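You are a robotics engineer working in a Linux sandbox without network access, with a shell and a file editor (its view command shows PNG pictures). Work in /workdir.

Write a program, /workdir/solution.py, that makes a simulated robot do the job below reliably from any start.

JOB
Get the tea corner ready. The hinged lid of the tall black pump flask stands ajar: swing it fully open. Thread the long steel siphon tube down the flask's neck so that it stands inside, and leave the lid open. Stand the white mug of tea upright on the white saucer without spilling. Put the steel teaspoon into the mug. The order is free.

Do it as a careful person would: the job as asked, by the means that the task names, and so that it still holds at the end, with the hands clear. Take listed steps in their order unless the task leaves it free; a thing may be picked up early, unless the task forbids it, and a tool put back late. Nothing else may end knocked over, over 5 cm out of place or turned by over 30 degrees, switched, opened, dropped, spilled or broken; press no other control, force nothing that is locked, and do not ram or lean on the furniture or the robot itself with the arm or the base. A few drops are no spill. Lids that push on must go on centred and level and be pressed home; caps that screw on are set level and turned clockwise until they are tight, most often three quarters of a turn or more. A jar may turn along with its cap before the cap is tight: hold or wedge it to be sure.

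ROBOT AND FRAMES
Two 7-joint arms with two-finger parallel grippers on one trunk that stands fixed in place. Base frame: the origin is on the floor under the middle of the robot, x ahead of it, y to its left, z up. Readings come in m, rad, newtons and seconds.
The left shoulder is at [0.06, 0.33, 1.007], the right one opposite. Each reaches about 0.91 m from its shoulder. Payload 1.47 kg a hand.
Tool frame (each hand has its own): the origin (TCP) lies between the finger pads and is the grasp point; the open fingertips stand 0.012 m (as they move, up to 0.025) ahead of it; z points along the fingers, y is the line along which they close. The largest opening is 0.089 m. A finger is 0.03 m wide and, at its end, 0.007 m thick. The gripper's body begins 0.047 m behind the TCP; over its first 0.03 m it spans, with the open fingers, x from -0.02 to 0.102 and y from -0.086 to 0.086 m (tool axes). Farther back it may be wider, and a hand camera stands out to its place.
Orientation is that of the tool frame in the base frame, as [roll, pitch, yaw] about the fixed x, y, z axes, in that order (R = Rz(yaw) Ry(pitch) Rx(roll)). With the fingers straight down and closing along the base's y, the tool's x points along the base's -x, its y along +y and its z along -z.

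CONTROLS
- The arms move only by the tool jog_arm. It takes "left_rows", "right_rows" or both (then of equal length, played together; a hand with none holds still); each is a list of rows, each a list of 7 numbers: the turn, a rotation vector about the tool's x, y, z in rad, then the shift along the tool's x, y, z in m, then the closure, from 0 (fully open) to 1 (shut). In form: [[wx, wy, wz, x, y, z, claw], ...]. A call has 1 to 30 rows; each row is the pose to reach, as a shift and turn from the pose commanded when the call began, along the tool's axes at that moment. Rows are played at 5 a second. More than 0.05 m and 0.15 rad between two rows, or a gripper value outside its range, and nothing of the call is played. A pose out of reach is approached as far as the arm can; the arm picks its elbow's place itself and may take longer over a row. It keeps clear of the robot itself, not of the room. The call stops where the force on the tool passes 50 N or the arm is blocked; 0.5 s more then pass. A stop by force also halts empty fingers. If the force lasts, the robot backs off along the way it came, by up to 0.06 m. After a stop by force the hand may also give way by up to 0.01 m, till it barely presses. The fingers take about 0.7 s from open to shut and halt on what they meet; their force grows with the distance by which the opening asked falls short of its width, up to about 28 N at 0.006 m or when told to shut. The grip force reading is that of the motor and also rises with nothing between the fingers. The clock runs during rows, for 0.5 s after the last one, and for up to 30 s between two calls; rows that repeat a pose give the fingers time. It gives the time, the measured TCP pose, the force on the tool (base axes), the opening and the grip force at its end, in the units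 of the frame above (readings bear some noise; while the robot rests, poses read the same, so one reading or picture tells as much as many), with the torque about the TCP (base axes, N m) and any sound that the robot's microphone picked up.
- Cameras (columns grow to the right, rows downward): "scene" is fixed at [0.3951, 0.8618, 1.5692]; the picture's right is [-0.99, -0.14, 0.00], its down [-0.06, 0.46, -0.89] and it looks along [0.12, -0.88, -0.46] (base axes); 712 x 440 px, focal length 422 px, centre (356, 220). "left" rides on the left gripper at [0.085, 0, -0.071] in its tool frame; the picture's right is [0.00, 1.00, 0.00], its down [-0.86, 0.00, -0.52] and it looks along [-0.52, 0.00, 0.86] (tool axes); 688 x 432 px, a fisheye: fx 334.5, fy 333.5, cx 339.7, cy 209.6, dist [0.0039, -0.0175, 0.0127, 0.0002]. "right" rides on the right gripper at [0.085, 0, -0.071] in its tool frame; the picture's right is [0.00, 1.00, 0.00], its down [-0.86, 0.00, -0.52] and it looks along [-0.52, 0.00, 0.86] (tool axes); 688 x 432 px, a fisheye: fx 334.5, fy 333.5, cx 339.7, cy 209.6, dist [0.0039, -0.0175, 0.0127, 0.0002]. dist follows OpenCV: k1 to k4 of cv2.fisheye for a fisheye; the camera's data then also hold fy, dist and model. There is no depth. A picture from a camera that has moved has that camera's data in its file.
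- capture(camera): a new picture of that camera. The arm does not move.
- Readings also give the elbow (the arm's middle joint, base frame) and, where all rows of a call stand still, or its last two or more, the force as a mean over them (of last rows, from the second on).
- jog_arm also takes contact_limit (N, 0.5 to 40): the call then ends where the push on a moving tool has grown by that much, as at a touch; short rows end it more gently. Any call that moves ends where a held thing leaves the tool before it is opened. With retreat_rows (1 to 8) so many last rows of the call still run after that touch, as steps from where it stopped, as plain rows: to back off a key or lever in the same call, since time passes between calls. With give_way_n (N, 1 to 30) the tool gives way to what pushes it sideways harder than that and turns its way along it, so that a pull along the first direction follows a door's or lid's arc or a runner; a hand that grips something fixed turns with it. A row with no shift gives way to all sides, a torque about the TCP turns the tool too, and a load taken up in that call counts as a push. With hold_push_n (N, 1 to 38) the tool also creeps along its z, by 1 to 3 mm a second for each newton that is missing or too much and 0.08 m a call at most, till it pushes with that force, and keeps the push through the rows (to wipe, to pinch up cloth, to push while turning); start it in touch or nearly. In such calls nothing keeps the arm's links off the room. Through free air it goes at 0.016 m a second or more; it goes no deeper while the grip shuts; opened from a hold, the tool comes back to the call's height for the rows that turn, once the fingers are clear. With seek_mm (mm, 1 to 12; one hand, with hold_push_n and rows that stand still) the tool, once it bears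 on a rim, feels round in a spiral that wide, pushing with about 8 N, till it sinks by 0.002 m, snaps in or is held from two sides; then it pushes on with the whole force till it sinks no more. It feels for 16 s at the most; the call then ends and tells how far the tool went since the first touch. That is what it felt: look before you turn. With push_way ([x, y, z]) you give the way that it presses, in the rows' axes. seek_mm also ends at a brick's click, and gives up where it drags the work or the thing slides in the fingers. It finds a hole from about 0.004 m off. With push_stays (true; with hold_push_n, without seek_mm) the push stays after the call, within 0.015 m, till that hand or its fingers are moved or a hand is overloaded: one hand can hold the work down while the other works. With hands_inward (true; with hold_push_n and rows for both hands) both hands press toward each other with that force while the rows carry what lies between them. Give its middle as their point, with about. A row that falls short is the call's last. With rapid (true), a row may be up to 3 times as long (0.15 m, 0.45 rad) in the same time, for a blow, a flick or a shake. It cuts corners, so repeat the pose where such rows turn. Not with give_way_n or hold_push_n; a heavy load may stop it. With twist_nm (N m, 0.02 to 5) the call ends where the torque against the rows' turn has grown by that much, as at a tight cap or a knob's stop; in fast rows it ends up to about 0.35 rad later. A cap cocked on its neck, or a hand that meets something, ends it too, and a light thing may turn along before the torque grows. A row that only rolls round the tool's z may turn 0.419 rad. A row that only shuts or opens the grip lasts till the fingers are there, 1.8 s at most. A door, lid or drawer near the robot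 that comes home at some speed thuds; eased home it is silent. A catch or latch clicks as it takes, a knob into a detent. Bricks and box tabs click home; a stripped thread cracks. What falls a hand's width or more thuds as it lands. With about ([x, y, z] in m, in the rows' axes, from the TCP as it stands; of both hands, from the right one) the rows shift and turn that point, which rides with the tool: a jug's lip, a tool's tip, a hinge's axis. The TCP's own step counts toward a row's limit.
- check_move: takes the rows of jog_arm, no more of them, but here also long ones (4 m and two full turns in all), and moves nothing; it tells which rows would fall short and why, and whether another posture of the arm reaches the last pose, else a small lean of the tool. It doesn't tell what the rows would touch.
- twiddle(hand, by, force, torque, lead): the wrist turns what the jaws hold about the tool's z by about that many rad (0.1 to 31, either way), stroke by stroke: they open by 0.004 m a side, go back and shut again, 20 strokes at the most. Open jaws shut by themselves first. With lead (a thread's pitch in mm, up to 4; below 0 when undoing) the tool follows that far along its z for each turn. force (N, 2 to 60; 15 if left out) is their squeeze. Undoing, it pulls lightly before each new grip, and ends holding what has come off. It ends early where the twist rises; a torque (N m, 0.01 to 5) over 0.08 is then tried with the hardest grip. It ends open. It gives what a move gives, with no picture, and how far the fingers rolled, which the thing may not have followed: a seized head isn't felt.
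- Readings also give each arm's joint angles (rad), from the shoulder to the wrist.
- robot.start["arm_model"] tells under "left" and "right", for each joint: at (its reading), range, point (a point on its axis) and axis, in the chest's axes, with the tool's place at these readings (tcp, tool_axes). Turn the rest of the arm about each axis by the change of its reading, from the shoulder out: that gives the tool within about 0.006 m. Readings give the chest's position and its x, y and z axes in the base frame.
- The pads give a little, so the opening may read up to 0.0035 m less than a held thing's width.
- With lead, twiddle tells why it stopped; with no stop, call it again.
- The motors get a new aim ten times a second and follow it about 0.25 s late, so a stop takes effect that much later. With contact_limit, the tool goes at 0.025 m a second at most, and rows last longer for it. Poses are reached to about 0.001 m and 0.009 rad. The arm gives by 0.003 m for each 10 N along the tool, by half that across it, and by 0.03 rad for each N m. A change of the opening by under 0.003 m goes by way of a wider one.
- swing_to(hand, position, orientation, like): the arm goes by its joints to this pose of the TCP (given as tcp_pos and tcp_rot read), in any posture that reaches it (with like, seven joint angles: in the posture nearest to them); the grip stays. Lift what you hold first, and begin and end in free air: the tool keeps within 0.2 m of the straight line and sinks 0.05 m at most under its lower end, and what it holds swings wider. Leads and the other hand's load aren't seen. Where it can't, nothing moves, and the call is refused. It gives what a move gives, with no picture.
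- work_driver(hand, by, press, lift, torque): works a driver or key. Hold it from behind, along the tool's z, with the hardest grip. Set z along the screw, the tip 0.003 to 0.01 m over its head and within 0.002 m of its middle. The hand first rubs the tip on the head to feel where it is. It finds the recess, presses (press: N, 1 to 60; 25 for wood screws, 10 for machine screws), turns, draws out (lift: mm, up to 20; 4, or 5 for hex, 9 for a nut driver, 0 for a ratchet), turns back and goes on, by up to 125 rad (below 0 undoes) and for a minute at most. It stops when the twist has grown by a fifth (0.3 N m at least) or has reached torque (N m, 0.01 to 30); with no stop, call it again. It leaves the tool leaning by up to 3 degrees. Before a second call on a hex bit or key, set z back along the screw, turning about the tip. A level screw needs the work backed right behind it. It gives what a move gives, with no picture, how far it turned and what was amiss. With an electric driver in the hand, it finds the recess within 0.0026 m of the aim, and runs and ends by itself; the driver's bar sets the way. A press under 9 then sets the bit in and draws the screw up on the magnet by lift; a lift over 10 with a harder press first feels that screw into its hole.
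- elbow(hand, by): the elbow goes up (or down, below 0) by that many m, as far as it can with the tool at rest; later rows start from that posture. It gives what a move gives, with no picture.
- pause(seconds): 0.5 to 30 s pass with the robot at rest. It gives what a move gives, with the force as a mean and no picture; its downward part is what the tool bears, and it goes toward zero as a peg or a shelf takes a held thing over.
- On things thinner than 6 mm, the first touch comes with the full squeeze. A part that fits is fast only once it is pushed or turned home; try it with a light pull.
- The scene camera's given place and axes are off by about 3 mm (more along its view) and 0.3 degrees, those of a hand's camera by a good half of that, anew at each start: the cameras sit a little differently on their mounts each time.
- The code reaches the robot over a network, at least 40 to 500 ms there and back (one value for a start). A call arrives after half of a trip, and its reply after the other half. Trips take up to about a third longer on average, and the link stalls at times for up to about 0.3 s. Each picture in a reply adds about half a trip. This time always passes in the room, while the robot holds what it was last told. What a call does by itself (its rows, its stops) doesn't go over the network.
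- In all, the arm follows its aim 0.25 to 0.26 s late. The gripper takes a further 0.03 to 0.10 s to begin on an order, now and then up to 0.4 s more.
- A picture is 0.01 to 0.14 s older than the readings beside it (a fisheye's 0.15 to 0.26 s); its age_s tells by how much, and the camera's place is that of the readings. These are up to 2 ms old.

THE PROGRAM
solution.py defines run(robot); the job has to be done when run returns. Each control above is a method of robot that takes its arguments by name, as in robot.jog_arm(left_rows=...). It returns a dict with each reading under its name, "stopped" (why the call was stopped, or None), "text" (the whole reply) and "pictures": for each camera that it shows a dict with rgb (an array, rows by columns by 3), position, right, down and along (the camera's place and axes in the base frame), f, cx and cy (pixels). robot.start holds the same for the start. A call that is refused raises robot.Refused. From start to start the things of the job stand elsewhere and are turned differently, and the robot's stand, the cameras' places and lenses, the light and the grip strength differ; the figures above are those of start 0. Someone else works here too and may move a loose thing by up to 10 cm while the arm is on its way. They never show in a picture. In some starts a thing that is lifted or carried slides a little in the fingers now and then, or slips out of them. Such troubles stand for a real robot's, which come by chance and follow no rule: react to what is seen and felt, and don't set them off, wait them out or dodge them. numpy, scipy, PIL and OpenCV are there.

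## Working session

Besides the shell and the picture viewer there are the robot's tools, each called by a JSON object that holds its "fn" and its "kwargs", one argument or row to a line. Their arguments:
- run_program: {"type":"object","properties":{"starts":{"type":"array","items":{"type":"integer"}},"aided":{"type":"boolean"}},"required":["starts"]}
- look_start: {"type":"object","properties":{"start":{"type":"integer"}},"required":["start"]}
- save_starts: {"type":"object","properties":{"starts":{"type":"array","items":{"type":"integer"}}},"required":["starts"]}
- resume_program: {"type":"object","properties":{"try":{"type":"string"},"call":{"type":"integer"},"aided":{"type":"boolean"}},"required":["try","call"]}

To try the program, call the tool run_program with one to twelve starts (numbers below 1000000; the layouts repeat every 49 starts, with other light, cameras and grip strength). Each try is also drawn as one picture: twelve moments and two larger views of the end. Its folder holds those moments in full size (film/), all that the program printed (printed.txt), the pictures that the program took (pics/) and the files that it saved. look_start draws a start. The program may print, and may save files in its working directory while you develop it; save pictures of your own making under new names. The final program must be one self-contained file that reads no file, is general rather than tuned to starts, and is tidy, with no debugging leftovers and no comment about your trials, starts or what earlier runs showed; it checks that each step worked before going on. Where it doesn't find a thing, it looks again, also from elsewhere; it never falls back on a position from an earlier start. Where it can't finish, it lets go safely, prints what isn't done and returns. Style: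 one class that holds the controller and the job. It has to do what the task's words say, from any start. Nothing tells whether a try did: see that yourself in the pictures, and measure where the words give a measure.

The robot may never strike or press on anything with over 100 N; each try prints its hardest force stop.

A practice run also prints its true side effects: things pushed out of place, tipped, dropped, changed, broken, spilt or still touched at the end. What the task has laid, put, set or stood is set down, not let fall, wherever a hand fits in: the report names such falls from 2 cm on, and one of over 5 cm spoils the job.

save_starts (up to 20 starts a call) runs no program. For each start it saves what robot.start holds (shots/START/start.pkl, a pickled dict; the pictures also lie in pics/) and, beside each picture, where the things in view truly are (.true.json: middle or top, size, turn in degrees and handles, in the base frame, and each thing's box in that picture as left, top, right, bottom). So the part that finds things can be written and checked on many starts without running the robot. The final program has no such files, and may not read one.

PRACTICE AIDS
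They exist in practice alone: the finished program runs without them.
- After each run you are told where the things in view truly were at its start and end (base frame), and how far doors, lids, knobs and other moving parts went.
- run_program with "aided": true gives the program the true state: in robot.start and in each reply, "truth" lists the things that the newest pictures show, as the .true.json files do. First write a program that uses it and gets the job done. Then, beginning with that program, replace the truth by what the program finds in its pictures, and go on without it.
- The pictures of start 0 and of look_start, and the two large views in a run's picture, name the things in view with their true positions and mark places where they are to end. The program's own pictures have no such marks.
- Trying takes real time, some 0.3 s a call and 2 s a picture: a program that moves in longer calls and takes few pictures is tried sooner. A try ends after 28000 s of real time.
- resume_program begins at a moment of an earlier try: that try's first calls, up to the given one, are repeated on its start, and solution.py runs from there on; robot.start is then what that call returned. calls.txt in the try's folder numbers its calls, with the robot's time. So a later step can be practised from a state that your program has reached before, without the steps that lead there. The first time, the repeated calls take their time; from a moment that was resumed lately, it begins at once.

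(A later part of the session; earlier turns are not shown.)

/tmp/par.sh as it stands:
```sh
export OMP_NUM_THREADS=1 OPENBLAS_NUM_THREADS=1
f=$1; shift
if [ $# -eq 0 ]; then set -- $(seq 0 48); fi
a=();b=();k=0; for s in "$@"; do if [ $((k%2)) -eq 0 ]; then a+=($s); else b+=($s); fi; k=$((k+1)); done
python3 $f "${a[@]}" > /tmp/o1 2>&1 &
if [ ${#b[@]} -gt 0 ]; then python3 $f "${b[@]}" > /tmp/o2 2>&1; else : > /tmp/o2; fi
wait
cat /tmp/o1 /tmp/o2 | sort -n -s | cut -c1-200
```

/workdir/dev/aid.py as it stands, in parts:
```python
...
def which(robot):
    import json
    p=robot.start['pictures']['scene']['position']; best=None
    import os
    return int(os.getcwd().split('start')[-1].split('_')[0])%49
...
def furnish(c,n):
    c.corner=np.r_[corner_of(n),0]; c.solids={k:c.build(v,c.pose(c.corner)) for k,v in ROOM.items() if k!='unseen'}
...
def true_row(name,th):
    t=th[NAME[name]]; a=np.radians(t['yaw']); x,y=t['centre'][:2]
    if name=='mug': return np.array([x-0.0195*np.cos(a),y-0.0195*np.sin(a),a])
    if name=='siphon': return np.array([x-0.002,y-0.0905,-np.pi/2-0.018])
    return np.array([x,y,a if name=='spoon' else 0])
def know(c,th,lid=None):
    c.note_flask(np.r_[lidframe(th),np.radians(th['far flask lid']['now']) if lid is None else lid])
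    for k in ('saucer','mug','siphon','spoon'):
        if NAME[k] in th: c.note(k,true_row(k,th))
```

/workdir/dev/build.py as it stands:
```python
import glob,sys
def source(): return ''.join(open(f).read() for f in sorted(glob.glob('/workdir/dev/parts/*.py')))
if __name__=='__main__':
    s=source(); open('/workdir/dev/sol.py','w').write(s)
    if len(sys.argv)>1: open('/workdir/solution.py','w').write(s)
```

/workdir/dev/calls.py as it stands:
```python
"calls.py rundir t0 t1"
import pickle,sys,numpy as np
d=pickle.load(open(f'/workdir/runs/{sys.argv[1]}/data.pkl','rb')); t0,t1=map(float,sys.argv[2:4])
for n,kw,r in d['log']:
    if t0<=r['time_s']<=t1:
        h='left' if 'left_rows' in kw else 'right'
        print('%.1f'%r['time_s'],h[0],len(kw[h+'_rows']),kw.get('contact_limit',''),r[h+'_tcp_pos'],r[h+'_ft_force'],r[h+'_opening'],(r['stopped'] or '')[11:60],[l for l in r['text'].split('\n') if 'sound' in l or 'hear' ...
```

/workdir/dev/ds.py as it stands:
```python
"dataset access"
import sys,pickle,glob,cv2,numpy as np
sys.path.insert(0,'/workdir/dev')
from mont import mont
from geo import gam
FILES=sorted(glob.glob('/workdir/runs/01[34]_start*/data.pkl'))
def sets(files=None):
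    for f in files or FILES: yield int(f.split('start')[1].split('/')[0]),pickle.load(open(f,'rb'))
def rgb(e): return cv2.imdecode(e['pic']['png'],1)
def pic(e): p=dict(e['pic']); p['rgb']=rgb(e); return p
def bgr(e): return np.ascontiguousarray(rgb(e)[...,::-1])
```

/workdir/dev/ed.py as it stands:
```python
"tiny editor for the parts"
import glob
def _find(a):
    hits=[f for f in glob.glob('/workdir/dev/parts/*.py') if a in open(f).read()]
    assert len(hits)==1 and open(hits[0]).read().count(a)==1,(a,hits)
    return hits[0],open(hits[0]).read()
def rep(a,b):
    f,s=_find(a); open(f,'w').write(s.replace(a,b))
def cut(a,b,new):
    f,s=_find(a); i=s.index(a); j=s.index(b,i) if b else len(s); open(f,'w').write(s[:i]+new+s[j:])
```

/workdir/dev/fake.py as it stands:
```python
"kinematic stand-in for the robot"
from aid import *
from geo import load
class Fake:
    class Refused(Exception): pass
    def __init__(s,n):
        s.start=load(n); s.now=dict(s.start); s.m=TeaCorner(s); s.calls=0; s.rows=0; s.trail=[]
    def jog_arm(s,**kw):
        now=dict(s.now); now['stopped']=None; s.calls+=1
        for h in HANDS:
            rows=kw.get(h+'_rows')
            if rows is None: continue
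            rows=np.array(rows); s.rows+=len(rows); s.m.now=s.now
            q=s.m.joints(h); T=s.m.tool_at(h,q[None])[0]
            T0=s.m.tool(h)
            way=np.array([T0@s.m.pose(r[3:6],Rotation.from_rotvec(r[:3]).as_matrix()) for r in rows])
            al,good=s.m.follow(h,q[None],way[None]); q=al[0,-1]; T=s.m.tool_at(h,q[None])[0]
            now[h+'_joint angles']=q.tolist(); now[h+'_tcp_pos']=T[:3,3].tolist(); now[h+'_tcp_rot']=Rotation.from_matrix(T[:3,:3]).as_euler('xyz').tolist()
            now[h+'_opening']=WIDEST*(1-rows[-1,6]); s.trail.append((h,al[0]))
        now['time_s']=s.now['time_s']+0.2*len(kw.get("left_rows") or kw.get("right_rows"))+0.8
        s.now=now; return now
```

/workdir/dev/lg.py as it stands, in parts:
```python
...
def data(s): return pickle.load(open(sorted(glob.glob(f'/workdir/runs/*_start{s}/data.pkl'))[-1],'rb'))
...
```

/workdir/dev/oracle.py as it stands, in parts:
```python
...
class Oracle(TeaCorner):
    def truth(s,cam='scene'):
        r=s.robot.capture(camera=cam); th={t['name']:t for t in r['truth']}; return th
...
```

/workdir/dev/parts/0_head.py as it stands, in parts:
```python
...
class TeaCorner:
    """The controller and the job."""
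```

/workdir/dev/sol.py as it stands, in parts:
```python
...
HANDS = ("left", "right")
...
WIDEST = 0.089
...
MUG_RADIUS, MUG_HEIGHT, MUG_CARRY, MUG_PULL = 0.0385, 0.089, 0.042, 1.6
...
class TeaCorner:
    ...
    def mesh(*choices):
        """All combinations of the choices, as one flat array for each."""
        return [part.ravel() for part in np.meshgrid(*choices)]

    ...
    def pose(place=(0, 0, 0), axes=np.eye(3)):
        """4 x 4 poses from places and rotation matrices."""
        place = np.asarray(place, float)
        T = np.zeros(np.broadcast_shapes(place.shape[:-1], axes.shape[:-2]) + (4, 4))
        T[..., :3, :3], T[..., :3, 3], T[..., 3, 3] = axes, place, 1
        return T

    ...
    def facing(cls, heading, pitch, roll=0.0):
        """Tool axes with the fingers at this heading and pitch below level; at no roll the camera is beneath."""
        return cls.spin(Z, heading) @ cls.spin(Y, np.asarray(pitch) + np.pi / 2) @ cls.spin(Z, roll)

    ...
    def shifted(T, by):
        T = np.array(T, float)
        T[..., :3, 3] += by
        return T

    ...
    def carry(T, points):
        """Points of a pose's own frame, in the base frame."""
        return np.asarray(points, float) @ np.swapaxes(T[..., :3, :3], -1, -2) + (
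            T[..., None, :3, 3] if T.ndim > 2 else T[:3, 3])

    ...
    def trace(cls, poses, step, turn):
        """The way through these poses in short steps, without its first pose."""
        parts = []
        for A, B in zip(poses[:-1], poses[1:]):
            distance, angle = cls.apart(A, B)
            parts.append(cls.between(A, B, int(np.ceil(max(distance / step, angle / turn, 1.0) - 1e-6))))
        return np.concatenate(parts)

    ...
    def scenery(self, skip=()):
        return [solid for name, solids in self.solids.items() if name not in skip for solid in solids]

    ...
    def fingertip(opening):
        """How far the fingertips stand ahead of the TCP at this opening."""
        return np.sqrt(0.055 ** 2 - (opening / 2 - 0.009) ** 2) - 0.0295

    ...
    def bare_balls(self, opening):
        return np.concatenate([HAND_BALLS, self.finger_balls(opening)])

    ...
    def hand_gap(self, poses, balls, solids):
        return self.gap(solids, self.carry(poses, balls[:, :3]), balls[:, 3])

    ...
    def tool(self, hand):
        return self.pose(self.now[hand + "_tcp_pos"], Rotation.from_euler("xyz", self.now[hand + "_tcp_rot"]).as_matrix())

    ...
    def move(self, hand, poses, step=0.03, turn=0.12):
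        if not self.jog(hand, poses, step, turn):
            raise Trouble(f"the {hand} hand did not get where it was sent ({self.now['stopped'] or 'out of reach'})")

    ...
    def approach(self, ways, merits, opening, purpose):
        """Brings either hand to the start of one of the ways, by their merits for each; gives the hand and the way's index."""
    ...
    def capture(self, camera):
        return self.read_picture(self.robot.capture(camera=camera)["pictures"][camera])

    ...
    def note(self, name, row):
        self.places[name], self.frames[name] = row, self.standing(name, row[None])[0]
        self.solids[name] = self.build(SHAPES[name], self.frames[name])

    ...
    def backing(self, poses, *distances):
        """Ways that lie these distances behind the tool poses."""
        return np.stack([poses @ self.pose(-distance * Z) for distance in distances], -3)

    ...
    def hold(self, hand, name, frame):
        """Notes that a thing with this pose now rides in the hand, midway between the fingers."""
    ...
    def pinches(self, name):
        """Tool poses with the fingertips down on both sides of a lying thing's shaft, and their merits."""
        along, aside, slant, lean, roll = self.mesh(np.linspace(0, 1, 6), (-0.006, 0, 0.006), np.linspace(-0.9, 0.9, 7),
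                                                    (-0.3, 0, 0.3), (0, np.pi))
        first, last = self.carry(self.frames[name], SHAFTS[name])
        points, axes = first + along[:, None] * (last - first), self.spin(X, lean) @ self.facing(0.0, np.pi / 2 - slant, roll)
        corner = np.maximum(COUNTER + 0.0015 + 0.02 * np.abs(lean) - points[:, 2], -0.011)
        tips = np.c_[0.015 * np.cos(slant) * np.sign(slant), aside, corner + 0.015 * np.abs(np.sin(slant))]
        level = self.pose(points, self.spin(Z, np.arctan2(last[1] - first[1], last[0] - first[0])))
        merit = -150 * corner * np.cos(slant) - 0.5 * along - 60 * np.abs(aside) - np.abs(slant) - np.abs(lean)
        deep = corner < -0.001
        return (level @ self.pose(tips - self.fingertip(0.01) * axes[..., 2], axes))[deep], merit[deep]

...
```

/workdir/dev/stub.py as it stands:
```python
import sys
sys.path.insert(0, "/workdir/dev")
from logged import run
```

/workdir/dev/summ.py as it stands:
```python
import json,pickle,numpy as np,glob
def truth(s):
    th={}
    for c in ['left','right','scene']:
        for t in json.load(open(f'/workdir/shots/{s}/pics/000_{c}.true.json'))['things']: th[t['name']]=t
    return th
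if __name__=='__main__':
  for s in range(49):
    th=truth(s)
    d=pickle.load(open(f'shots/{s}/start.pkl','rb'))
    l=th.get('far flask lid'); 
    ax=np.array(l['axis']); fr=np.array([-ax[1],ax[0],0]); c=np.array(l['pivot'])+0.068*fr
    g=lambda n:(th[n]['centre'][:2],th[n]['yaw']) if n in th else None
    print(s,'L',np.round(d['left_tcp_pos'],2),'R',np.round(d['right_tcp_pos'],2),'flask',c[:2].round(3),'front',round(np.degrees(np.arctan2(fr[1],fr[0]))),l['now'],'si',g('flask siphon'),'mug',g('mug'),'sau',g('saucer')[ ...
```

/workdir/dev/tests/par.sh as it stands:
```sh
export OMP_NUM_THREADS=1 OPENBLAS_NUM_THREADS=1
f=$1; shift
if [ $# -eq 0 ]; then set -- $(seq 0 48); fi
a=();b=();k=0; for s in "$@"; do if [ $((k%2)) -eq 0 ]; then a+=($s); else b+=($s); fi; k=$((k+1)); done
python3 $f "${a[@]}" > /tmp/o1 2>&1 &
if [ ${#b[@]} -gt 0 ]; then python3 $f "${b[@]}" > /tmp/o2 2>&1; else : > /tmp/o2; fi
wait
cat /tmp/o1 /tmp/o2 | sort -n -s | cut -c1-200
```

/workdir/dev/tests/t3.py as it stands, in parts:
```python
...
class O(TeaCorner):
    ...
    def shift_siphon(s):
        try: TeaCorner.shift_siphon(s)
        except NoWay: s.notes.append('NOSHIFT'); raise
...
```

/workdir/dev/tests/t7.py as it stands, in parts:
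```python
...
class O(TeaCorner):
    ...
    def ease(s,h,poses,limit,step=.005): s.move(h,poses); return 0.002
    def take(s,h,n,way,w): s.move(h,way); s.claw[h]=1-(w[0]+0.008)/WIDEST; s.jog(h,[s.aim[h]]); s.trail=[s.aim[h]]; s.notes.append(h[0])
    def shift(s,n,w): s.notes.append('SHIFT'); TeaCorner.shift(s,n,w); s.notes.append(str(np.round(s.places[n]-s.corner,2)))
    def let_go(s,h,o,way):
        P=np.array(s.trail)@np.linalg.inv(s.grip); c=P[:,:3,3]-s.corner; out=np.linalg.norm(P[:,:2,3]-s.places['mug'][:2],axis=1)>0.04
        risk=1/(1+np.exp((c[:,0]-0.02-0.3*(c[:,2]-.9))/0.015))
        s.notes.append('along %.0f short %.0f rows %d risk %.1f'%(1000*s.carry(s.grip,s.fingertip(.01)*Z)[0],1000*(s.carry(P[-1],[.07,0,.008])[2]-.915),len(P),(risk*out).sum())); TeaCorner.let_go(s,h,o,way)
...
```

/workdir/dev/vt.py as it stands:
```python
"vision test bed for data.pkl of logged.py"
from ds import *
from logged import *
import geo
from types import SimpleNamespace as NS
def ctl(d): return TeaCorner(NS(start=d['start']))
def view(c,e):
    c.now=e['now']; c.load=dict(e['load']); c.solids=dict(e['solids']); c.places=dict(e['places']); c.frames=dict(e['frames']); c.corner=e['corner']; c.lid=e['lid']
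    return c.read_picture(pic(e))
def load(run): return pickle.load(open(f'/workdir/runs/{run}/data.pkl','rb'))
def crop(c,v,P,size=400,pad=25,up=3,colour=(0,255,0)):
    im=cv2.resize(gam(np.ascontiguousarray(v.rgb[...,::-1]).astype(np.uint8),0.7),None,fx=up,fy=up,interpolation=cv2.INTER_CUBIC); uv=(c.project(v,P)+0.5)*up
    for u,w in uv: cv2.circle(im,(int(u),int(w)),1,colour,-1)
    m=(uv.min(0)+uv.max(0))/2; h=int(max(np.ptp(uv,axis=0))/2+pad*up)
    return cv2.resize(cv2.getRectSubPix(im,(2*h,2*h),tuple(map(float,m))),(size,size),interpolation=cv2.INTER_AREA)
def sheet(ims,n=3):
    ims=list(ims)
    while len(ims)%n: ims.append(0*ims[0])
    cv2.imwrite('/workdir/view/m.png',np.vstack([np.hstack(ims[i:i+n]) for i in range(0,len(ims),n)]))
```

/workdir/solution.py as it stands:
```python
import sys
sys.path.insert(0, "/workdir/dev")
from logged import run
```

```bash
cd /workdir; cat > /tmp/e2.py <<'E'
from ed import *
rep('''tips = np.c_[0.015 * np.cos(slant) * np.sign(slant), aside,''','''tips = np.c_[0.012 * np.sin(slant), aside,''')
E
dev/py /tmp/e2.py; python3 dev/build.py; cat dev/tests/t3.py
```

```text
"random drops of the siphon near the flask: can it be got back?"
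import sys; sys.path.insert(0,'/workdir/dev')
from fake import *
class O(TeaCorner):
    def confirm(s,h): pass
    def find(s,n): pass
    def watch(s): pass
    def siphon_has_slid(s,h): return False
    def take(s,h,n,way,w): s.move(h,way); s.claw[h]=1-(w[0]+0.008)/WIDEST; s.jog(h,[s.aim[h]]); s.trail=[s.aim[h]]; s.notes.append(n[:3]+':'+h[0]+('T' if w[0]<.01 else ''))
    def reach_neck(s,h):
        w=TeaCorner.reach_neck(s,h); s.notes.append('r%.0f'%(1000*list(RISES)[11-len(w)])); return w
    def shift_siphon(s):
        try: TeaCorner.shift_siphon(s)
        except NoWay: s.notes.append('NOSHIFT'); raise
for s in [int(a) for a in sys.argv[1:]] or range(49):
    f=Fake(s%49); c=O(f); c.notes=[]; furnish(c,s%49); th=truth(s%49); know(c,th,LID_OPEN); rng=np.random.default_rng(s)
    fl=c.frames['flask'][:3,3]; mid0=c.carry(c.frames['siphon'],-0.08*Z)
    while True:
        a=rng.uniform(-np.pi,np.pi); mid=(mid0+(fl-mid0)*rng.uniform(0,1))[:2]+rng.normal(0,.06,2)
        row=np.r_[mid+0.08*np.array([np.cos(a),np.sin(a)]),a]; F=c.standing('siphon',row[None])
        if c.hand_gap(F,SIPHON_BALLS,c.scenery(['counter','siphon','spoon']))[0]>-0.002 and c.carry(F[0],SIPHON_BALLS[:,:3])[:,0].min()>c.corner[0]: break
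    if s==7: row=np.array([0.629,-0.315,4.829])
    c.note('siphon',row); t0=time.time(); line='%2d head %s %4d '%(s,np.round(100*(row[:2]-fl[:2])).astype(int),np.degrees(row[2]))
    try: c.thread_siphon()
    except Trouble as e: line+=str(e)[-12:]
    print(line,*c.notes,flush=True)
```

```bash
cd /workdir; python3 - <<'E'
s=open('dev/tests/t3.py').read()
s=s.replace("""    def shift_siphon(s):
        try: TeaCorner.shift_siphon(s)""","""    def shift(s,n,w):
        try: TeaCorner.shift(s,n,w)""")
open('dev/tests/t3.py','w').write(s)
E
time timeout 570 bash /tmp/par.sh dev/tests/t3.py > /tmp/t3.out;  awk '{$1=$1};1' /tmp/t3.out | cut -c1-100 | sed 's/head //'| paste - - | cut -c1-170
```

```text
0 [-1 16] 49 sip:r r30	1 [-17 4] -67 sip:r r30
2 [-19 -11] -85 sip:r r45	3 [-20 5] -149 sip:r r45
4 [-10 13] 159 sip:l r45	5 [ 8 -14] -23 flask's neck sip:r
6 [-8 22] 62 sip:l r45	7 [-7 -7] 276 sip:lT sip:r r45
8 [-5 -9] -62 sip:rT sip:r r45	9 [-36 21] 133 sip:r r30
10 [-29 11] 164 sip:r r45	11 [-10 1] -133 o the siphon NOSHIFT
12 [-11 -3] -54 sip:rT sip:r r8	13 [-11 6] 80 sip:rT sip:r r8
14 [-26 1] 119 sip:r r45	15 [-11 5] 69 sip:rT sip:r r16
16 [ 1 20] 24 sip:rT sip:r r16	17 [-28 9] 124 sip:r r8
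18 [-17 -3] -134 sip:l r30	19 [-32 -1] -162 sip:r r45
20 [-12 13] 69 sip:r r16	21 [-23 22] 101 sip:r r110
22 [13 6] -14 o the siphon sip:lT	23 [-8 6] 77 sip:rT sip:l r45
24 [-19 -5] -61 sip:r r45	25 [-20 -17] -122 sip:r r16
26 [-9 16] -3 sip:rT sip:r r8	27 [-8 13] 71 sip:r r45
28 [-12 0] -126 sip:r r80	29 [-17 4] -161 sip:r r30
30 [-18 -5] -95 sip:r r45	31 [-12 18] 63 sip:r r60
32 [-17 3] -122 sip:r r30	33 [-8 7] 31 sip:lT sip:l r16
34 [-30 14] 93 sip:r r45	35 [-15 -5] 145 sip:r r8
36 [-24 -2] -114 sip:r r45	37 [-16 14] 73 sip:l r45
38 [-20 20] 155 sip:r r8	39 [ 5 18] 28 o the siphon sip:lT
40 [-8 14] 82 sip:r r16	41 [-18 5] 125 sip:r r8
42 [-11 2] -133 sip:lT sip:r r16	43 [-21 9] 54 sip:r r8
44 [-16 12] -135 sip:l r60	45 [-6 12] 26 sip:lT sip:r r8
46 [-30 24] 146 sip:r r8	47 [-16 -2] 87 sip:r r16
48 [-20 18] 97 sip:r r45	
real	5m1.009s
user	9m34.262s
sys	0m13.624s
```

{"fn": "run_program", "kwargs": {
  "starts": [374,373,370,365,356],
  "aided": true
}}

```text
start 374: the program ran to its end; ended at 357 s after 150 calls; force stops 0; side effects: none; picture: runs/024_start374/film.png
truly, at the start (base frame, m): far flask lid middle [0.721, -0.193, 1.243], turned to 34.3 degrees (shut 0.0, open 95.0); flask siphon middle [0.518, -0.097, 0.915], turned 148.0 degrees; mug middle [0.702, 0.226, 0.945], turned 92.0 degrees; saucer middle [0.514, 0.22, 0.911], turned 83.0 degrees; teaspoon middle [0.45, 0.001, 0.907], turned -106.0 degrees; far flask pump middle [0.709, -0.169, 1.251], slid to -0.0 (shut 0.0, open 0.022)
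truly, at the end (base frame, m): far flask lid middle [0.682, -0.116, 1.263], turned to 95.0 degrees (shut 0.0, open 95.0); flask siphon middle [0.731, -0.197, 1.074], turned -138.0 degrees; mug middle [0.506, 0.23, 0.952], turned 138.0 degrees; saucer middle [0.514, 0.22, 0.911], turned 83.0 degrees; teaspoon middle [0.525, 0.195, 0.977], turned 105.0 degrees
truly, parts that move: far flask lid turns from 0 (shut) to 95 (open) degrees: 34.3 at the start, 34.3 to 95 on the way, 95 at the end; far flask pump slides from 0 (shut) to 22 (open) mm: -0 at the start, -0 to -0 on the way, -0 at the end; soap bottle flip cap turns from 0 (shut) to 160 (open) degrees: 152 at the start, 152 to 152 on the way, 152 at the end; tap lever turns from 0 (shut) to 45 (open) degrees: -0 at the start, -0 to -0 on the way, -0 at the end; tap spout turns from 0 (shut) to 115 (open) degrees: 0 at the start, 0 to 0 on the way, 0 at the end; far window handle turns from 0 (shut) to 90 (open) degrees: 0 at the start, 0 to 0 on the way, 0 at the end
Trouble: the spoon is no longer where it was.
The tea corner is ready.

start 373: the program ran to its end; ended at 390 s after 171 calls; force stops 0; side effects: none; picture: runs/024_start373/film.png
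truly, at the start (base frame, m): far flask lid middle [0.72, -0.232, 1.243], turned to 34.3 degrees (shut 0.0, open 95.0); flask siphon middle [0.518, -0.147, 0.915], turned 148.0 degrees; mug middle [0.719, 0.166, 0.945], turned -109.0 degrees; saucer middle [0.541, 0.154, 0.911], turned -169.0 degrees; teaspoon middle [0.415, 0.107, 0.907], turned -90.0 degrees; far flask pump middle [0.699, -0.214, 1.251], slid to -0.0 (shut 0.0, open 0.022)
truly, at the end (base frame, m): far flask lid middle [0.656, -0.176, 1.263], turned to 94.0 degrees (shut 0.0, open 95.0); flask siphon middle [0.723, -0.243, 1.074], turned 58.0 degrees; mug middle [0.534, 0.134, 0.952], turned -109.0 degrees; saucer middle [0.541, 0.154, 0.911], turned -169.0 degrees; teaspoon middle [0.552, 0.165, 0.975], turned -110.0 degrees
truly, parts that move: far flask lid turns from 0 (shut) to 95 (open) degrees: 34.3 at the start, 34.3 to 94 on the way, 94 at the end; far flask pump slides from 0 (shut) to 22 (open) mm: -0 at the start, -0 to -0 on the way, -0 at the end; soap bottle flip cap turns from 0 (shut) to 160 (open) degrees: 152 at the start, 152 to 152 on the way, 152 at the end; tap lever turns from 0 (shut) to 45 (open) degrees: -0 at the start, -0 to -0 on the way, -0 at the end; far window handle turns from 0 (shut) to 90 (open) degrees: 0 at the start, 0 to 0 on the way, 0 at the end; tap spout turns from 0 (shut) to 115 (open) degrees: 0 at the start, 0 to 0 on the way, 0 at the end
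Trouble: the spoon slipped out of the fingers.
The tea corner is ready.

start 370: the program ran to its end; ended at 309 s after 134 calls; force stops 0; side effects: none; picture: runs/024_start370/film.png
truly, at the start (base frame, m): far flask lid middle [0.704, -0.291, 1.243], turned to 34.3 degrees (shut 0.0, open 95.0); flask siphon middle [0.468, -0.097, 0.915], turned 148.0 degrees; flask top [0.709, -0.285, 0.949], turned 138.0 degrees; mug middle [0.64, 0.233, 0.945], turned 44.0 degrees; saucer middle [0.467, 0.222, 0.911], turned -171.0 degrees; teaspoon middle [0.559, 0.054, 0.907], turned -7.0 degrees; pump flask middle [0.718, -0.275, 1.046], turned 138.0 degrees
truly, at the end (base frame, m): far flask lid middle [0.645, -0.355, 1.263], turned to 95.0 degrees (shut 0.0, open 95.0); flask siphon middle [0.706, -0.29, 1.074], turned 109.0 degrees; mug middle [0.481, 0.237, 0.952], turned 43.0 degrees; saucer middle [0.467, 0.222, 0.911], turned -171.0 degrees; teaspoon middle [0.475, 0.199, 0.979], turned 109.0 degrees
truly, parts that move: far flask lid turns from 0 (shut) to 95 (open) degrees: 34.3 at the start, 34.3 to 95 on the way, 95 at the end; soap bottle flip cap turns from 0 (shut) to 160 (open) degrees: 152 at the start, 152 to 152 on the way, 152 at the end; far window handle turns from 0 (shut) to 90 (open) degrees: 0 at the start, 0 to 0 on the way, 0 at the end; far flask pump slides from 0 (shut) to 22 (open) mm: -0 at the start, -0 to -0 on the way, -0 at the end; tap spout turns from 0 (shut) to 115 (open) degrees: 0 at the start, 0 to 0 on the way, 0 at the end; tap lever turns from 0 (shut) to 45 (open) degrees: -0 at the start, -0 to -0 on the way, -0 at the end
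The tea corner is ready.

start 365: the program ran to its end; ended at 500 s after 215 calls; force stops 0; side effects: none; picture: runs/024_start365/film.png
truly, at the start (base frame, m): far flask lid middle [0.621, -0.3, 1.243], turned to 34.3 degrees (shut 0.0, open 95.0); flask siphon middle [0.418, -0.147, 0.915], turned 148.0 degrees; flask top [0.613, -0.298, 0.949], turned -107.0 degrees; mug middle [0.658, 0.214, 0.946], turned -178.0 degrees; saucer middle [0.424, 0.106, 0.911], turned -10.0 degrees; teaspoon middle [0.344, -0.136, 0.907], turned 112.0 degrees; pump flask middle [0.6, -0.294, 1.046], turned -107.0 degrees
truly, at the end (base frame, m): far flask lid middle [0.704, -0.325, 1.263], turned to 95.0 degrees (shut 0.0, open 95.0); flask siphon middle [0.629, -0.304, 1.081], turned 171.0 degrees; mug middle [0.404, 0.106, 0.952], turned 177.0 degrees; saucer middle [0.424, 0.106, 0.911], turned -10.0 degrees; teaspoon middle [0.441, 0.089, 0.977], turned 145.0 degrees
truly, parts that move: far flask lid turns from 0 (shut) to 95 (open) degrees: 34.3 at the start, 34.3 to 95 on the way, 95 at the end; soap bottle flip cap turns from 0 (shut) to 160 (open) degrees: 152 at the start, 152 to 152 on the way, 152 at the end; tap spout turns from 0 (shut) to 115 (open) degrees: 0 at the start, 0 to 0 on the way, 0 at the end; tap lever turns from 0 (shut) to 45 (open) degrees: -0 at the start, -0 to -0 on the way, -0 at the end; far window handle turns from 0 (shut) to 90 (open) degrees: 0 at the start, 0 to 0 on the way, 0 at the end; far flask pump slides from 0 (shut) to 22 (open) mm: -0 at the start, -0 to -0 on the way, -0 at the end
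Trouble: the tube did not go down the neck.
Trouble: the mug slid down onto the counter.
Trouble: the mug slipped out of the fingers.
The tea corner is ready.

start 356: the program ran to its end; ended at 406 s after 172 calls; force stops 0; side effects: none; picture: runs/024_start356/film.png
truly, at the start (base frame, m): far flask lid middle [0.75, -0.162, 1.243], turned to 34.3 degrees (shut 0.0, open 95.0); flask siphon middle [0.518, -0.097, 0.915], turned 148.0 degrees; mug middle [0.69, 0.259, 0.945], turned -12.0 degrees; saucer middle [0.49, 0.193, 0.911], turned -110.0 degrees; teaspoon middle [0.563, 0.045, 0.907], turned 0.0 degrees
truly, at the end (base frame, m): far flask lid middle [0.824, -0.116, 1.263], turned to 95.0 degrees (shut 0.0, open 95.0); flask siphon middle [0.749, -0.167, 1.074], turned -144.0 degrees; mug middle [0.512, 0.188, 0.952], turned -12.0 degrees; saucer middle [0.49, 0.193, 0.911], turned -110.0 degrees; teaspoon middle [0.501, 0.209, 0.975], turned -83.0 degrees
truly, parts that move: far flask lid turns from 0 (shut) to 95 (open) degrees: 34.3 at the start, 34.3 to 95 on the way, 95 at the end; soap bottle flip cap turns from 0 (shut) to 160 (open) degrees: 152 at the start, 152 to 152 on the way, 152 at the end; far flask pump slides from 0 (shut) to 22 (open) mm: -0 at the start, -0 to -0 on the way, -0 at the end; tap lever turns from 0 (shut) to 45 (open) degrees: -0 at the start, -0 to -0 on the way, -0 at the end; far window handle turns from 0 (shut) to 90 (open) degrees: 0 at the start, 0 to 0 on the way, 0 at the end; tap spout turns from 0 (shut) to 115 (open) degrees: 0 at the start, 0 to 0 on the way, 0 at the end
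Trouble: the spoon has been moved.
Trouble: the spoon slipped out of the fingers.
The tea corner is ready.
```

```bash
cd /workdir; W=125 dev/lg 024_start365 | sed -n '8,75p'
```

```text
 50 13 lid right 0.0 96
 71 22 #6 find_flask<lid flask 1 [-1.3 2.7 -1 0] lid 95 score 1.91
 71 22 == swing_lid True
 74 25 #8 find_flask<siphon_is_in flask 1 [-1.5 4.0 -1 0] lid 95 score 1.90
 82 28 #10 find_flask<siphon_is_in flask 2 [1.0 2.8 -2 -0] lid 95 score 1.79
 88 31 #12 find<pick_siphon siphon 1 [1.5 4.3 0] like 0.97 gap 0.30 
 98 34 #13 check<take<pick_siphon siphon 1 [4.2 1.2 -3] like 0.57 gap 0.17 vis 0.51
 103 36 #14 check<take<pick_siphon siphon 1 [3.0 2.3 -3] like 0.30 gap 0.01 vis 0.34
 108 38 hold pick_siphon right siphon 0.046 [0.12 0.28 0.93]
 124 42 rise 0.008 grip [-0.695 -0.003]
 128 44 ease thread_siphon right short 0.183 [-1.1, -0.9, 1.7]
 142 49 #17 slid False -14.0mm 6.6deg like 0.25 [-8. 2. 2.]
 142 49 !! Trouble: the tube did not go down the neck.
 157 53 ease put_back right short 0.028 [-0.4, -0.4, 1.2]
 166 59 #19 find_flask<siphon_is_in flask 1 [3.4 -2.4 -1 -1] lid 94 score 1.83
 174 62 #21 find_flask<siphon_is_in flask 2 [3.9 -1.3 -1 -1] lid 94 score 1.97
 179 65 #23 find<pick_siphon siphon 1 [2.5 2.5 1] like 0.81 gap 0.33 
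 191 68 #24 check<take<pick_siphon siphon 1 [2.8 0.6 2] like 0.49 gap 0.09 vis 0.53
 195 70 #25 check<take<pick_siphon siphon 1 [3.0 0.6 5] like 0.39 gap 0.08 vis 0.36
 200 72 hold pick_siphon right siphon 0.0463 [0.11 0.28 0.93]
 218 76 rise 0.008 grip [-0.695 -0.008]
 230 79 ease thread_siphon right short 0.001 [0.5, -0.2, 0.8]
 240 85 #29 find_flask<siphon_is_in flask 1 [0.0 2.8 -0 0] lid 95 score 2.04
 250 89 #31 find_flask<siphon_is_in flask 2 [1.0 -0.6 -1 1] lid 96 score 1.67
 263 93 #32 covered True
 263 93 == thread_siphon True
 267 96 #34 find<mug saucer 1 [1.1 1.3 0] like 1.56 gap 1.17 
 270 99 #36 find<mug mug 1 [-0.6 2.7 -2] like 1.04  
 274 101 #37 find<mug mug 2 [-2.8 -1.4 -1] like 0.94 gap 10.22 
 285 104 #38 check<take<pick_mug mug 1 [-2.9 0.5 -1] like 0.45 gap 0.16 vis 0.52
 289 106 #39 check<take<pick_mug mug 1 [-1.1 0.0 -1] like 0.34 gap 0.14 vis 0.39
 294 108 hold pick_mug<place_mug left mug 0.0783 [0.37 0.73 0.97]
 301 112 !! Trouble: the mug slid down onto the counter.
 304 115 #41 find<mug saucer 1 [-0.5 -0.2 0] like 1.55 gap 1.23 
 308 118 #43 find<mug mug 1 [-3.7 -0.1 1] like 0.82 gap 0.33 
 316 120 #44 find<mug mug 2 [-0.5 1.4 2] like 0.98 gap 10.31 
 328 123 #45 check<take<pick_mug mug 1 [-3.6 1.5 1] like 0.50 gap 0.18 vis 0.49
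 332 125 #46 check<take<pick_mug mug 1 [0.4 1.6 2] like 0.31 gap 0.14 vis 0.40
 337 127 hold pick_mug<place_mug left mug 0.0766 [0.38 0.73 0.97]
 346 134 !! Trouble: the mug slipped out of the fingers.
 350 138 #48 find<mug saucer 1 [-1.6 -0.3 0] like 1.53 gap 1.18 
 354 141 #50 find<mug mug 1 [-1.4 -1.2 -1] like 0.86 gap 0.49 
 359 143 #51 find<mug mug 2 [-1.6 -1.4 -1] like 0.92 gap 10.34 
 367 145 #52 check<take<pick_mug mug 1 [-1.6 0.1 -1] like 0.88  vis 0.91
 370 147 #53 check<take<pick_mug mug 1 [-1.4 -0.4 -0] like 0.74 gap 0.31 vis 0.85
 375 149 hold pick_mug<place_mug left mug 0.0775 [0.31 0.72 0.95]
 390 162 #54 check<place_mug saucer 1 [-2.2 -0.4 0] like 0.81 gap 0.50 vis 0.40
 393 163 ease place_mug left short 0.014 [-0.2, 0.0, -3.6]
 400 168 #56 find<mug saucer 1 [-1.2 0.1 0] like 1.38 gap 0.96 
 402 171 #58 find<mug mug 1 [-1.3 -1.6 -1] like 1.13  
 406 173 #59 find<mug mug 2 [-2.4 -1.5 -1] like 0.94 gap 10.39 
 406 173 == place_mug True
 409 176 #61 find<place_spoon mug 1 [-3.0 -1.3 -1] like 1.15  
 413 179 #63 find<pick_spoon<place_spoon spoon 1 [-1.4 2.5 -0] like 0.88 gap 0.15 
 423 182 #64 check<take<pick_spoon spoon 1 [-1.6 4.5 1] like 0.73 gap 0.23 vis 1.00
 427 184 #65 check<take<pick_spoon spoon 1 [-2.0 7.8 1] like 0.83 gap 0.33 vis 1.00
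 431 186 hold pick_spoon<place_spoon left spoon 0.0081 [0.05 0.37 0.92]
 459 199 #69 find<spoon_is_in mug 1 [0.1 -0.8 -1] like 0.87 gap 0.37 
 468 202 #70 tea 0.065
 468 202 == place_spoon True
 474 205 #72 find<mug saucer 1 [0.8 2.3 0] like 1.47 gap 0.77 
 477 208 #74 find<mug mug 1 [0.8 -0.1 -1] like 0.88 gap 0.39 
 483 210 #75 find<mug mug 2 [0.5 0.6 -0] like 0.85 gap 10.17 
 483 210 == place_mug True
 491 213 #77 find_flask<lid flask 1 [1.9 1.8 0 -1] lid 94 score 2.29
 491 213 == swing_lid True
 500 215 == <lambda> True
 500 215 == <lambda> True
```

```bash
cd /workdir; cat > /tmp/mg.py <<'E'
from vt import *
import glob
np.set_printoptions(precision=0,suppress=True,linewidth=200)
for f in sorted(glob.glob('/workdir/runs/0*/data.pkl')):
    run=f.split('/')[-2]
    if run<'015': continue
    d=pickle.load(open(f,'rb')); L=d['log']; c=ctl(d)
    for k,(n,kw,r) in enumerate(L):
        h='left' if 'left_rows' in kw else 'right'
        if k and kw[h+'_rows'][-1][6]==1 and L[k-1][1].get(h+'_rows',[[1]*7])[-1][6]<1 and 0.06<r[h+'_opening']<0.085 and r[h+'_tcp_pos'][2]<1.0:
            c.now=r; pitch=np.degrees(np.arcsin(-c.tool(h)[2,2])); o=[]; tl=[]; z0=None
            for _,kw2,q in L[k:]:
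                if h+'_rows' not in kw2 or kw2[h+'_rows'][-1][6]<1: break
                t=[t for t in q.get('truth') or [] if t['name']=='mug']
                if t:
                    dz=q[h+'_tcp_pos'][2]-t[0]['centre'][2]; z0=dz if z0 is None else z0; o.append(int(round(1000*(dz-z0)))); tl.append(t[0]['tilt'])
            if tl and (max(o)>3 or pitch<80 or max(tl)>4): print(run[1:3]+run[9:],'p%.0f'%pitch,'F%.0f'%r[h+'_grip_force'],'w%.1f'%(1000*r[h+'_opening']),*o,'tilt',max(tl))
            else: print(run[9:],end=' ')
E
dev/py /tmp/mg.py; dev/py dev/calls.py 024_start365 293 302;  dev/py dev/calls.py 024_start365 336 347
```

```text
15131 p88 F26 w77.5 0 1 0 0 0 1 0 0 1 0 0 1 1 1 7 7 tilt 4
131 15131 p88 F26 w77.8 0 0 0 0 0 1 0 0 1 0 1 1 1 0 4 4 tilt 2
15131 p72 F26 w76.5 0 0 0 1 1 0 1 1 0 0 1 0 0 4 3 4 tilt 3
15131 p88 F26 w78.0 0 1 0 6 6 6 5 6 6 6 6 6 6 6 6 7 tilt 4
157 p72 F20 w76.1 0 1 0 1 1 1 0 0 0 1 1 0 1 1 8 8 tilt 7
157 p72 F20 w76.3 0 1 0 0 0 1 0 1 1 0 1 0 0 1 0 0 tilt 0
157 p88 F20 w77.6 0 1 1 1 1 2 1 2 1 1 1 1 1 1 4 4 tilt 1
7 7 146 2 205 44 1667 p88 F26 w78.1 0 0 0 0 4 4 4 3 4 4 4 4 4 tilt 1
167 p72 F20 w76.5 0 0 1 0 1 0 1 0 1 1 0 1 0 tilt 0
18343 p72 F28 w77.0 0 0 0 1 1 1 1 1 1 0 0 0 1 1 tilt 0
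344 346 347 348 18349 p88 F28 w76.3 0 0 0 0 1 1 0 1 0 1 0 1 0 4 tilt 1
18351 p72 F26 w77.4 0 0 0 1 1 0 0 0 1 0 0 1 1 1 tilt 0
352 402 354 21355 p56 F27 w77.8 0 1 2 1 2 1 2 2 2 2 1 2 2 2 tilt 1
356 21357 p72 F22 w76.1 0 1 1 0 1 1 1 1 0 0 0 tilt 0
21358 p72 F26 w76.7 0 0 0 1 0 1 1 0 0 1 0 1 1 tilt 0
21359 p72 F28 w76.4 0 1 0 0 0 0 0 1 1 0 0 0 1 tilt 0
360 361 363 364 22365 p56 F28 w77.2 0 20 tilt 2
22365 p56 F28 w78.3 0 1 1 1 1 1 1 1 1 1 1 1 1 2 2 2 tilt 3
366 367 368 22369 p72 F28 w77.4 0 0 1 0 0 0 1 0 0 1 0 1 1 tilt 0
23370 p88 F28 w77.8 0 2 1 1 2 1 1 1 2 2 2 1 8 tilt 1
371 23372 p88 F28 w75.9 0 0 0 0 0 1 0 0 6 6 6 6 6 tilt 2
23373 p72 F22 w77.8 0 1 0 0 1 0 1 1 0 1 1 1 1 tilt 0
23374 p72 F25 w76.4 0 1 0 0 1 0 1 0 1 1 1 1 1 tilt 0
375 376 377 356 24365 p56 F28 w78.3 0 0 42 tilt 3
24365 p56 F28 w76.6 0 0 0 1 0 0 49 tilt 0
365 370 24373 p72 F22 w77.2 0 1 1 0 1 1 0 1 0 0 0 0 0 tilt 0
24374 p72 F24 w77.9 0 1 1 1 1 0 1 1 1 1 0 1 1 tilt 0
294.0 l 2  [0.6753, 0.2161, 0.9711] [0.5, -1.6, 2.6] 0.0783  
295.2 l 3  [0.674, 0.2174, 0.9897] [0.6, -0.2, -4.6] 0.0783  
296.4 l 3  [0.6749, 0.2112, 1.0126] [-0.1, 0.1, -0.4] 0.0725  
297.6 l 2  [0.675, 0.2115, 1.011] [-0.5, -0.4, 0.2] 0.0892  
301.1 l 14 3 [0.6357, 0.2114, 1.0691] [0.0, -0.9, 0.2] 0.0892  
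336.7 l 2  [0.6828, 0.2083, 0.9693] [-0.4, 0.1, 1.6] 0.0766  
338.1 l 3  [0.6827, 0.2092, 0.9895] [-0.7, 0.3, -4.5] 0.0766  
339.2 l 3  [0.6823, 0.2084, 1.0106] [0.8, 0.3, -4.2] 0.0766  
340.4 l 3  [0.6604, 0.1994, 1.0109] [-0.8, -0.2, -3.9] 0.0766  
341.6 l 3  [0.6381, 0.1898, 1.0105] [0.7, 0.3, -3.7] 0.0766  
342.8 l 3  [0.6149, 0.1817, 1.0102] [-0.6, 0.0, -3.6] 0.0766  
344.8 l 3  [0.5933, 0.1677, 1.018] [-0.1, 0.5, 0.0] 0.0 row 3 (left hand): the held thing left the tool;  
345.9 l 2  [0.5934, 0.1677, 1.0181] [0.2, 0.2, 0.5] 0.0101  
```

```bash
cd /workdir; cat > /tmp/sg.py <<'E'
from vt import *
import glob
np.set_printoptions(precision=0,suppress=True,linewidth=200)
for f in sorted(glob.glob('/workdir/runs/0*/data.pkl')):
    run=f.split('/')[-2]
    if run<'014': continue
    d=pickle.load(open(f,'rb')); L=d['log']; c=TeaCorner.__new__(TeaCorner)
    for k,(n,kw,r) in enumerate(L):
        h='left' if 'left_rows' in kw else 'right'
        if k and kw[h+'_rows'][-1][6]==1 and L[k-1][1].get(h+'_rows',[[1]*7])[-1][6]<1 and 0.038<r[h+'_opening']<0.052 and r[h+'_tcp_pos'][2]<0.96:
            o=[]; p0=None; c.now=r; T=c.tool(h); depth=0.9245-c.carry(T,c.fingertip(r[h+'_opening'])*Z)[2]; sl=np.degrees(np.arccos(-T[2,2])); end=''
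            for _,kw2,q in L[k:]:
                if h+'_rows' not in kw2: continue
                if kw2[h+'_rows'][-1][6]<1: break
                if q[h+'_opening']<0.02: end='OUT'; break
                t=[t for t in q.get('truth') or [] if t['name']=='flask siphon']
                if t:
                    c.now=q; p=1000*c.carry(np.linalg.inv(c.tool(h)),t[0]['centre']); p0=p if p0 is None else p0; o.append(p-p0)
            m=max([np.linalg.norm(x) for x in o],default=0)
            if m>4 or end: print(run[1:3]+run[9:],'d%.0f s%.0f F%.0f'%(1000*depth,sl,r[h+'_grip_force']),*[np.round(x[[0,2]]).astype(int) if np.linalg.norm(x)>3 else '.' for x in o],end)
            else: print('(%s d%.0f)'%(run[9:],1000*depth),end=' ')
E
dev/py /tmp/sg.py
```

```text
(110 d8) (131 d8) (146 d10) (161 d11) 14172 d8 s38 F23 . . . . . [-3 -3] 
14205 d7 s38 F24 . OUT
(205 d9) (234 d8) 14269 d7 s38 F28 . OUT
14295 d8 s30 F28 . . . [-1  4] [5 6] [5 6] [7 9] 
1456 d9 s22 F27 . . . . . [-6  1] 
1467 d10 s22 F26 . [38 65] OUT
(93 d11) 15131 d9 s30 F26 . . [2 3] [0 4] [-4  6] [-6  4] 
157 d11 s14 F19 . . [ 0 14] [ 0 14] [ 1 12] [ 1 13] OUT
(146 d12) 162 d19 s6 F27 . . . . [-7 -2] [-7 -2] 
16205 d15 s38 F24 . . . [-4  2] [ 8 14] [ 8 14] [ 8 14] [ 5 18] 
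(44 d19) 1667 d20 s6 F25 . . OUT
(67 d13) 167 d20 s6 F20 . . . . OUT
18343 d16 s30 F27 . . . [-3  3] [-3  3] [-2  2] 
18344 d19 s6 F28 . . . OUT
(344 d19) 18346 d18 s22 F23 . . . . . [-5  4] 
18347 d19 s6 F20 . OUT
18347 d19 s6 F20 . . [-2  4] [-2  4] [-2  4] [-2  4] 
18348 d18 s6 F20 . . [-1  4] [-1  4] [-1  4] [-1  4] 
18349 d19 s6 F28 . . [-5  4] [-9  5] [-9  5] [-11   5] [-11   5] 
(351 d15) (352 d15) (352 d15) (402 d17) 21354 d17 s30 F28 . . . . . [-4  3] 
(355 d11) 21356 d15 s38 F20 . . [-3  4] [-5  4] [-4  5] [-5  5] 
(357 d13) (358 d16) 21359 d17 s30 F28 . [1 7] [1 8] [-3 14] [-7 17] [-6 17] [-11  19] [-11  19] [-11  19] [-11  20] 
(360 d15) 21361 d20 s6 F28 . . OUT
(361 d19) 22362 d19 s6 F28 . . [-4  5] OUT
22363 d15 s39 F28 . [ 9 10] OUT
22363 d11 s31 F28 . . . [-4 -2] [-9 -1] [-8  3] 
(364 d17) 22365 d15 s38 F28 . . [-1 10] [-1 10] [ 0 12] [ 1 12] [ 0 12] [ 0 12] [-6  8] 
(366 d19) 22367 d15 s38 F28 . [ 9 10] [ 9 11] [ 8 11] [10 11] [ 5 11] [ 5 10] [ 6 10] [ 5 11] 
22368 d15 s38 F25 . . . [-5  3] [-5  1] [-5  2] 
(369 d15) 23370 d20 s14 F28 . OUT
23371 d12 s30 F24 . . . [-7  6] [-7  7] [-7  7] 
(372 d19) 23373 d19 s6 F22 . [-16  45] [-8 31] [-3 37] [-5 40] [-5 39] [-5 40] [-5 39] [ 1 40] [ 2 40] [ 1 40] 
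(374 d20) (375 d15) (376 d16) (377 d19) 24356 d15 s38 F20 . . [-1  4] [-1  4] [-1  4] [0 4] 
24365 d15 s38 F28 . [16 18] [16 27] [16 26] [16 27] [16 28] [17 28] [17 28] [ 9 20] [ 7 18] 
24365 d10 s39 F28 . . . [-5  2] [-4  2] [-4  2] 
(370 d19) 24373 d11 s30 F22 . . . [-3  1] [-6  2] [-6  2] 
(374 d19) 
```

```bash
cd /workdir; cat > dev/exp_mug.py <<'E'
"how firm are the mug grips of different pitch and depth? (aided)"
from aid import *
class O(TeaCorner):
    def check(s,n,h): pass
    def see(s):
        r=s.robot.capture(camera='scene'); s.th.update({t['name']:t for t in r['truth']})
        for h in HANDS:
            if not s.resting[h]: s.th.update({t['name']:t for t in s.robot.capture(camera=h)['truth']})
        s.note('mug',true_row('mug',s.th))
    def grab(s,pitch_deg,height):
        heading, pitch, roll = s.mesh(np.arange(24) * np.pi / 12, np.radians([pitch_deg]), (0, np.pi))
        grips = s.pose((height+0*pitch)[:, None] * Z, s.facing(heading, pitch, roll))
        ways, balls = s.backing(s.frames["mug"] @ grips, 0.09, 0.045, 0.0), s.bare_balls(WIDEST)
        free = (s.hand_gap(ways, balls, s.solids["mug"]).min(1) > 0.001) & (np.abs(np.sin(heading)) < 0.8)&(s.hand_gap(ways, balls, s.scenery(['mug'])).min(1)>0.006)
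        ways=ways[free]; to=s.corner+(0.2,0.5,0)-np.r_[s.places['mug'][:2],0]
        if np.linalg.norm(to)<0.08: to=to+(0,-0.15,0)
        ways=np.concatenate([ways,s.shifted(ways[:,-1:],to/2+.04*Z),s.shifted(ways[:,-1:],to+.04*Z)],1)
        h,k=s.approach(ways,{'left':np.zeros(len(ways))},WIDEST,'x')
        s.take(h,'mug',ways[k,:3],(0.066,0.083)); s.hold(h,'mug',s.frames['mug']); A=s.aim[h]; z0=A[2,3]-s.th['mug']['centre'][2]; o=[]
        try:
            for P in s.trace([A,s.shifted(A,.042*Z),s.shifted(A,to+.042*Z)],.024,1):
                s.move(h,[P],step=.008); t=[t for t in s.now['truth'] if t['name']=='mug']
                if t: o.append(int(round(1000*(s.aim[h][2,3]-t[0]['centre'][2]-z0))))
                if s.now[h+'_ft_force'][2]>-MUG_PULL: break
            else: s.ease(h,[s.shifted(A,to-.002*Z)],3,step=.003)
            s.let_go(h,WIDEST,s.backing(s.aim[h],0,.08))
        except Trouble as e: o.append('OUT'); s.move(h,[s.shifted(s.aim[h],.06*Z)])
        print(pitch_deg,height,*o)
def run(robot):
    n=which(robot); c=O(robot); furnish(c,n); c.th=dict(truth(n)); know(c,c.th)
    del c.solids['spoon']; c.places.pop('saucer'); c.see()
    for p,z in [(56,.0686),(88,.053),(72,.058),(56,.0686),(88,.053),(72,.058),(56,.062),(88,.053),(72,.058),(64,.06),(56,.0686)]:
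        try: c.grab(p,z)
        except Trouble as e: print(p,e)
        c.see()
E
sed 's/from logged/from exp_mug/' dev/stub.py > solution.py
```

```text
(no output)
```

{"fn": "run_program", "kwargs": {
  "starts": [365,131],
  "aided": true
}}

```text
start 365: the program ran to its end; ended at 287 s after 174 calls; force stops 0; side effects: none; picture: runs/025_start365/film.png
truly, at the start (base frame, m): far flask lid middle [0.621, -0.3, 1.243], turned to 34.3 degrees (shut 0.0, open 95.0); flask siphon middle [0.418, -0.147, 0.915], turned 148.0 degrees; flask top [0.613, -0.298, 0.949], turned -107.0 degrees; mug middle [0.658, 0.214, 0.946], turned -178.0 degrees; saucer middle [0.424, 0.106, 0.911], turned -10.0 degrees; teaspoon middle [0.344, -0.136, 0.907], turned 112.0 degrees; pump flask middle [0.6, -0.294, 1.046], turned -107.0 degrees
truly, at the end (base frame, m): far flask lid middle [0.621, -0.3, 1.243], turned to 34.3 degrees (shut 0.0, open 95.0); flask siphon middle [0.418, -0.147, 0.915], turned 148.0 degrees; mug middle [0.48, -0.173, 0.945], turned -170.0 degrees; saucer middle [0.424, 0.106, 0.911], turned -10.0 degrees; teaspoon middle [0.344, -0.136, 0.907], turned 112.0 degrees; pump flask middle [0.6, -0.294, 1.046], turned -107.0 degrees; water bottle middle [0.676, 0.014, 1.045], turned -140.0 degrees; bottle cap middle [0.676, 0.014, 1.187], turned -140.0 degrees; water bottle middle [0.753, 0.088, 1.045], turned -132.0 degrees; water bottle middle [0.823, -0.017, 1.045], turned -65.0 degrees; bottle cap middle [0.753, 0.088, 1.187], turned -132.0 degrees; bottle cap middle [0.823, -0.017, 1.187], turned -65.0 degrees; soap bottle flip cap middle [0.755, 0.154, 1.106], turned to 152.0 degrees (shut 0.0, open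 160.0)
truly, parts that move: far flask lid turns from 0 (shut) to 95 (open) degrees: 34.3 at the start, 34.3 to 34.3 on the way, 34.3 at the end; tap spout turns from 0 (shut) to 115 (open) degrees: 0 at the start, 0 to 0 on the way, 0 at the end; soap bottle flip cap turns from 0 (shut) to 160 (open) degrees: 152 at the start, 152 to 152 on the way, 152 at the end; tap lever turns from 0 (shut) to 45 (open) degrees: -0 at the start, -0 to -0 on the way, -0 at the end
56 0.0686 21
88 no safe way found x
72 0.058 1 1 2 0 1 1 1 1 1 0 1 1 1 1 1
56 0.0686 2 42
88 0.053 1 1 1 0 1 1 2 1 1
72 0.058 0 -1 0 -1 0 0 0 0 1
56 0.062 1 2 1 0 1 1 1 1 1
88 0.053 1 2 2 2 2 2 2 2 1
72 0.058 0 1 0 0 0 1 1 1 1
64 0.06 2 2 1 2 1 1 1 0 1
56 0.0686 1 1 1 0 0 1 1 1 1

start 131: the program ran to its end; ended at 148 s after 98 calls; force stops 0; side effects: none; picture: runs/025_start131/film.png
truly, at the start (base frame, m): far flask lid middle [0.689, -0.099, 1.243], turned to 34.3 degrees (shut 0.0, open 95.0); flask siphon middle [0.468, -0.097, 0.915], turned 148.0 degrees; mug middle [0.65, 0.209, 0.945], turned 90.0 degrees; saucer middle [0.454, 0.2, 0.911], turned 170.0 degrees; teaspoon middle [0.416, -0.089, 0.907], turned 93.0 degrees; pump flask middle [0.668, -0.101, 1.046], turned -85.0 degrees
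truly, at the end (base frame, m): far flask lid middle [0.697, -0.132, 1.236], turned to 27.4 degrees (shut 0.0, open 95.0); flask siphon middle [0.468, -0.097, 0.915], turned 148.0 degrees; mug middle [0.547, 0.049, 0.945], turned 100.0 degrees; saucer middle [0.454, 0.2, 0.911], turned 170.0 degrees; teaspoon middle [0.416, -0.089, 0.907], turned 93.0 degrees; water bottle middle [0.726, 0.064, 1.045], turned -140.0 degrees; pump flask middle [0.683, -0.136, 1.046], turned -74.0 degrees; bottle cap middle [0.726, 0.064, 1.187], turned -140.0 degrees; water bottle middle [0.803, 0.138, 1.045], turned -132.0 degrees; soap bottle flip cap middle [0.805, 0.204, 1.106], turned to 152.0 degrees (shut 0.0, open 160.0); bottle cap middle [0.803, 0.138, 1.187], turned -132.0 degrees; far flask pump middle [0.721, -0.125, 1.247], slid to -0.0 (shut 0.0, open 0.022); water bottle middle [0.873, 0.033, 1.045], turned -65.0 degrees; dish soap bottle middle [0.828, 0.23, 1.003], turned 174.0 degrees; bottle cap middle [0.873, 0.033, 1.187], turned -65.0 degrees
truly, parts that move: far flask lid turns from 0 (shut) to 95 (open) degrees: 34.3 at the start, 27.4 to 34.3 on the way, 27.4 at the end; soap bottle flip cap turns from 0 (shut) to 160 (open) degrees: 152 at the start, 152 to 152 on the way, 152 at the end; tap lever turns from 0 (shut) to 45 (open) degrees: -0 at the start, -0 to -0 on the way, -0 at the end; tap spout turns from 0 (shut) to 115 (open) degrees: 0 at the start, 0 to 0 on the way, 0 at the end; far flask pump slides from 0 (shut) to 22 (open) mm: -0 at the start, -0 to -0 on the way, -0 at the end
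56 0.0686 2 1 1 1 1 1 1 0 0 0
88 0.053 2 2 2 2 2 2
72 0.058 2 1 1 3 2 3
56 0.0686 0 0 0 1 1 0 0 1 1
88 no safe way found x
72 no safe way found x
56 no safe way found x
88 no safe way found x
72 no safe way found x
64 no safe way found x
56 0.0686 1 1 1 0 0 0 0 0 0
```

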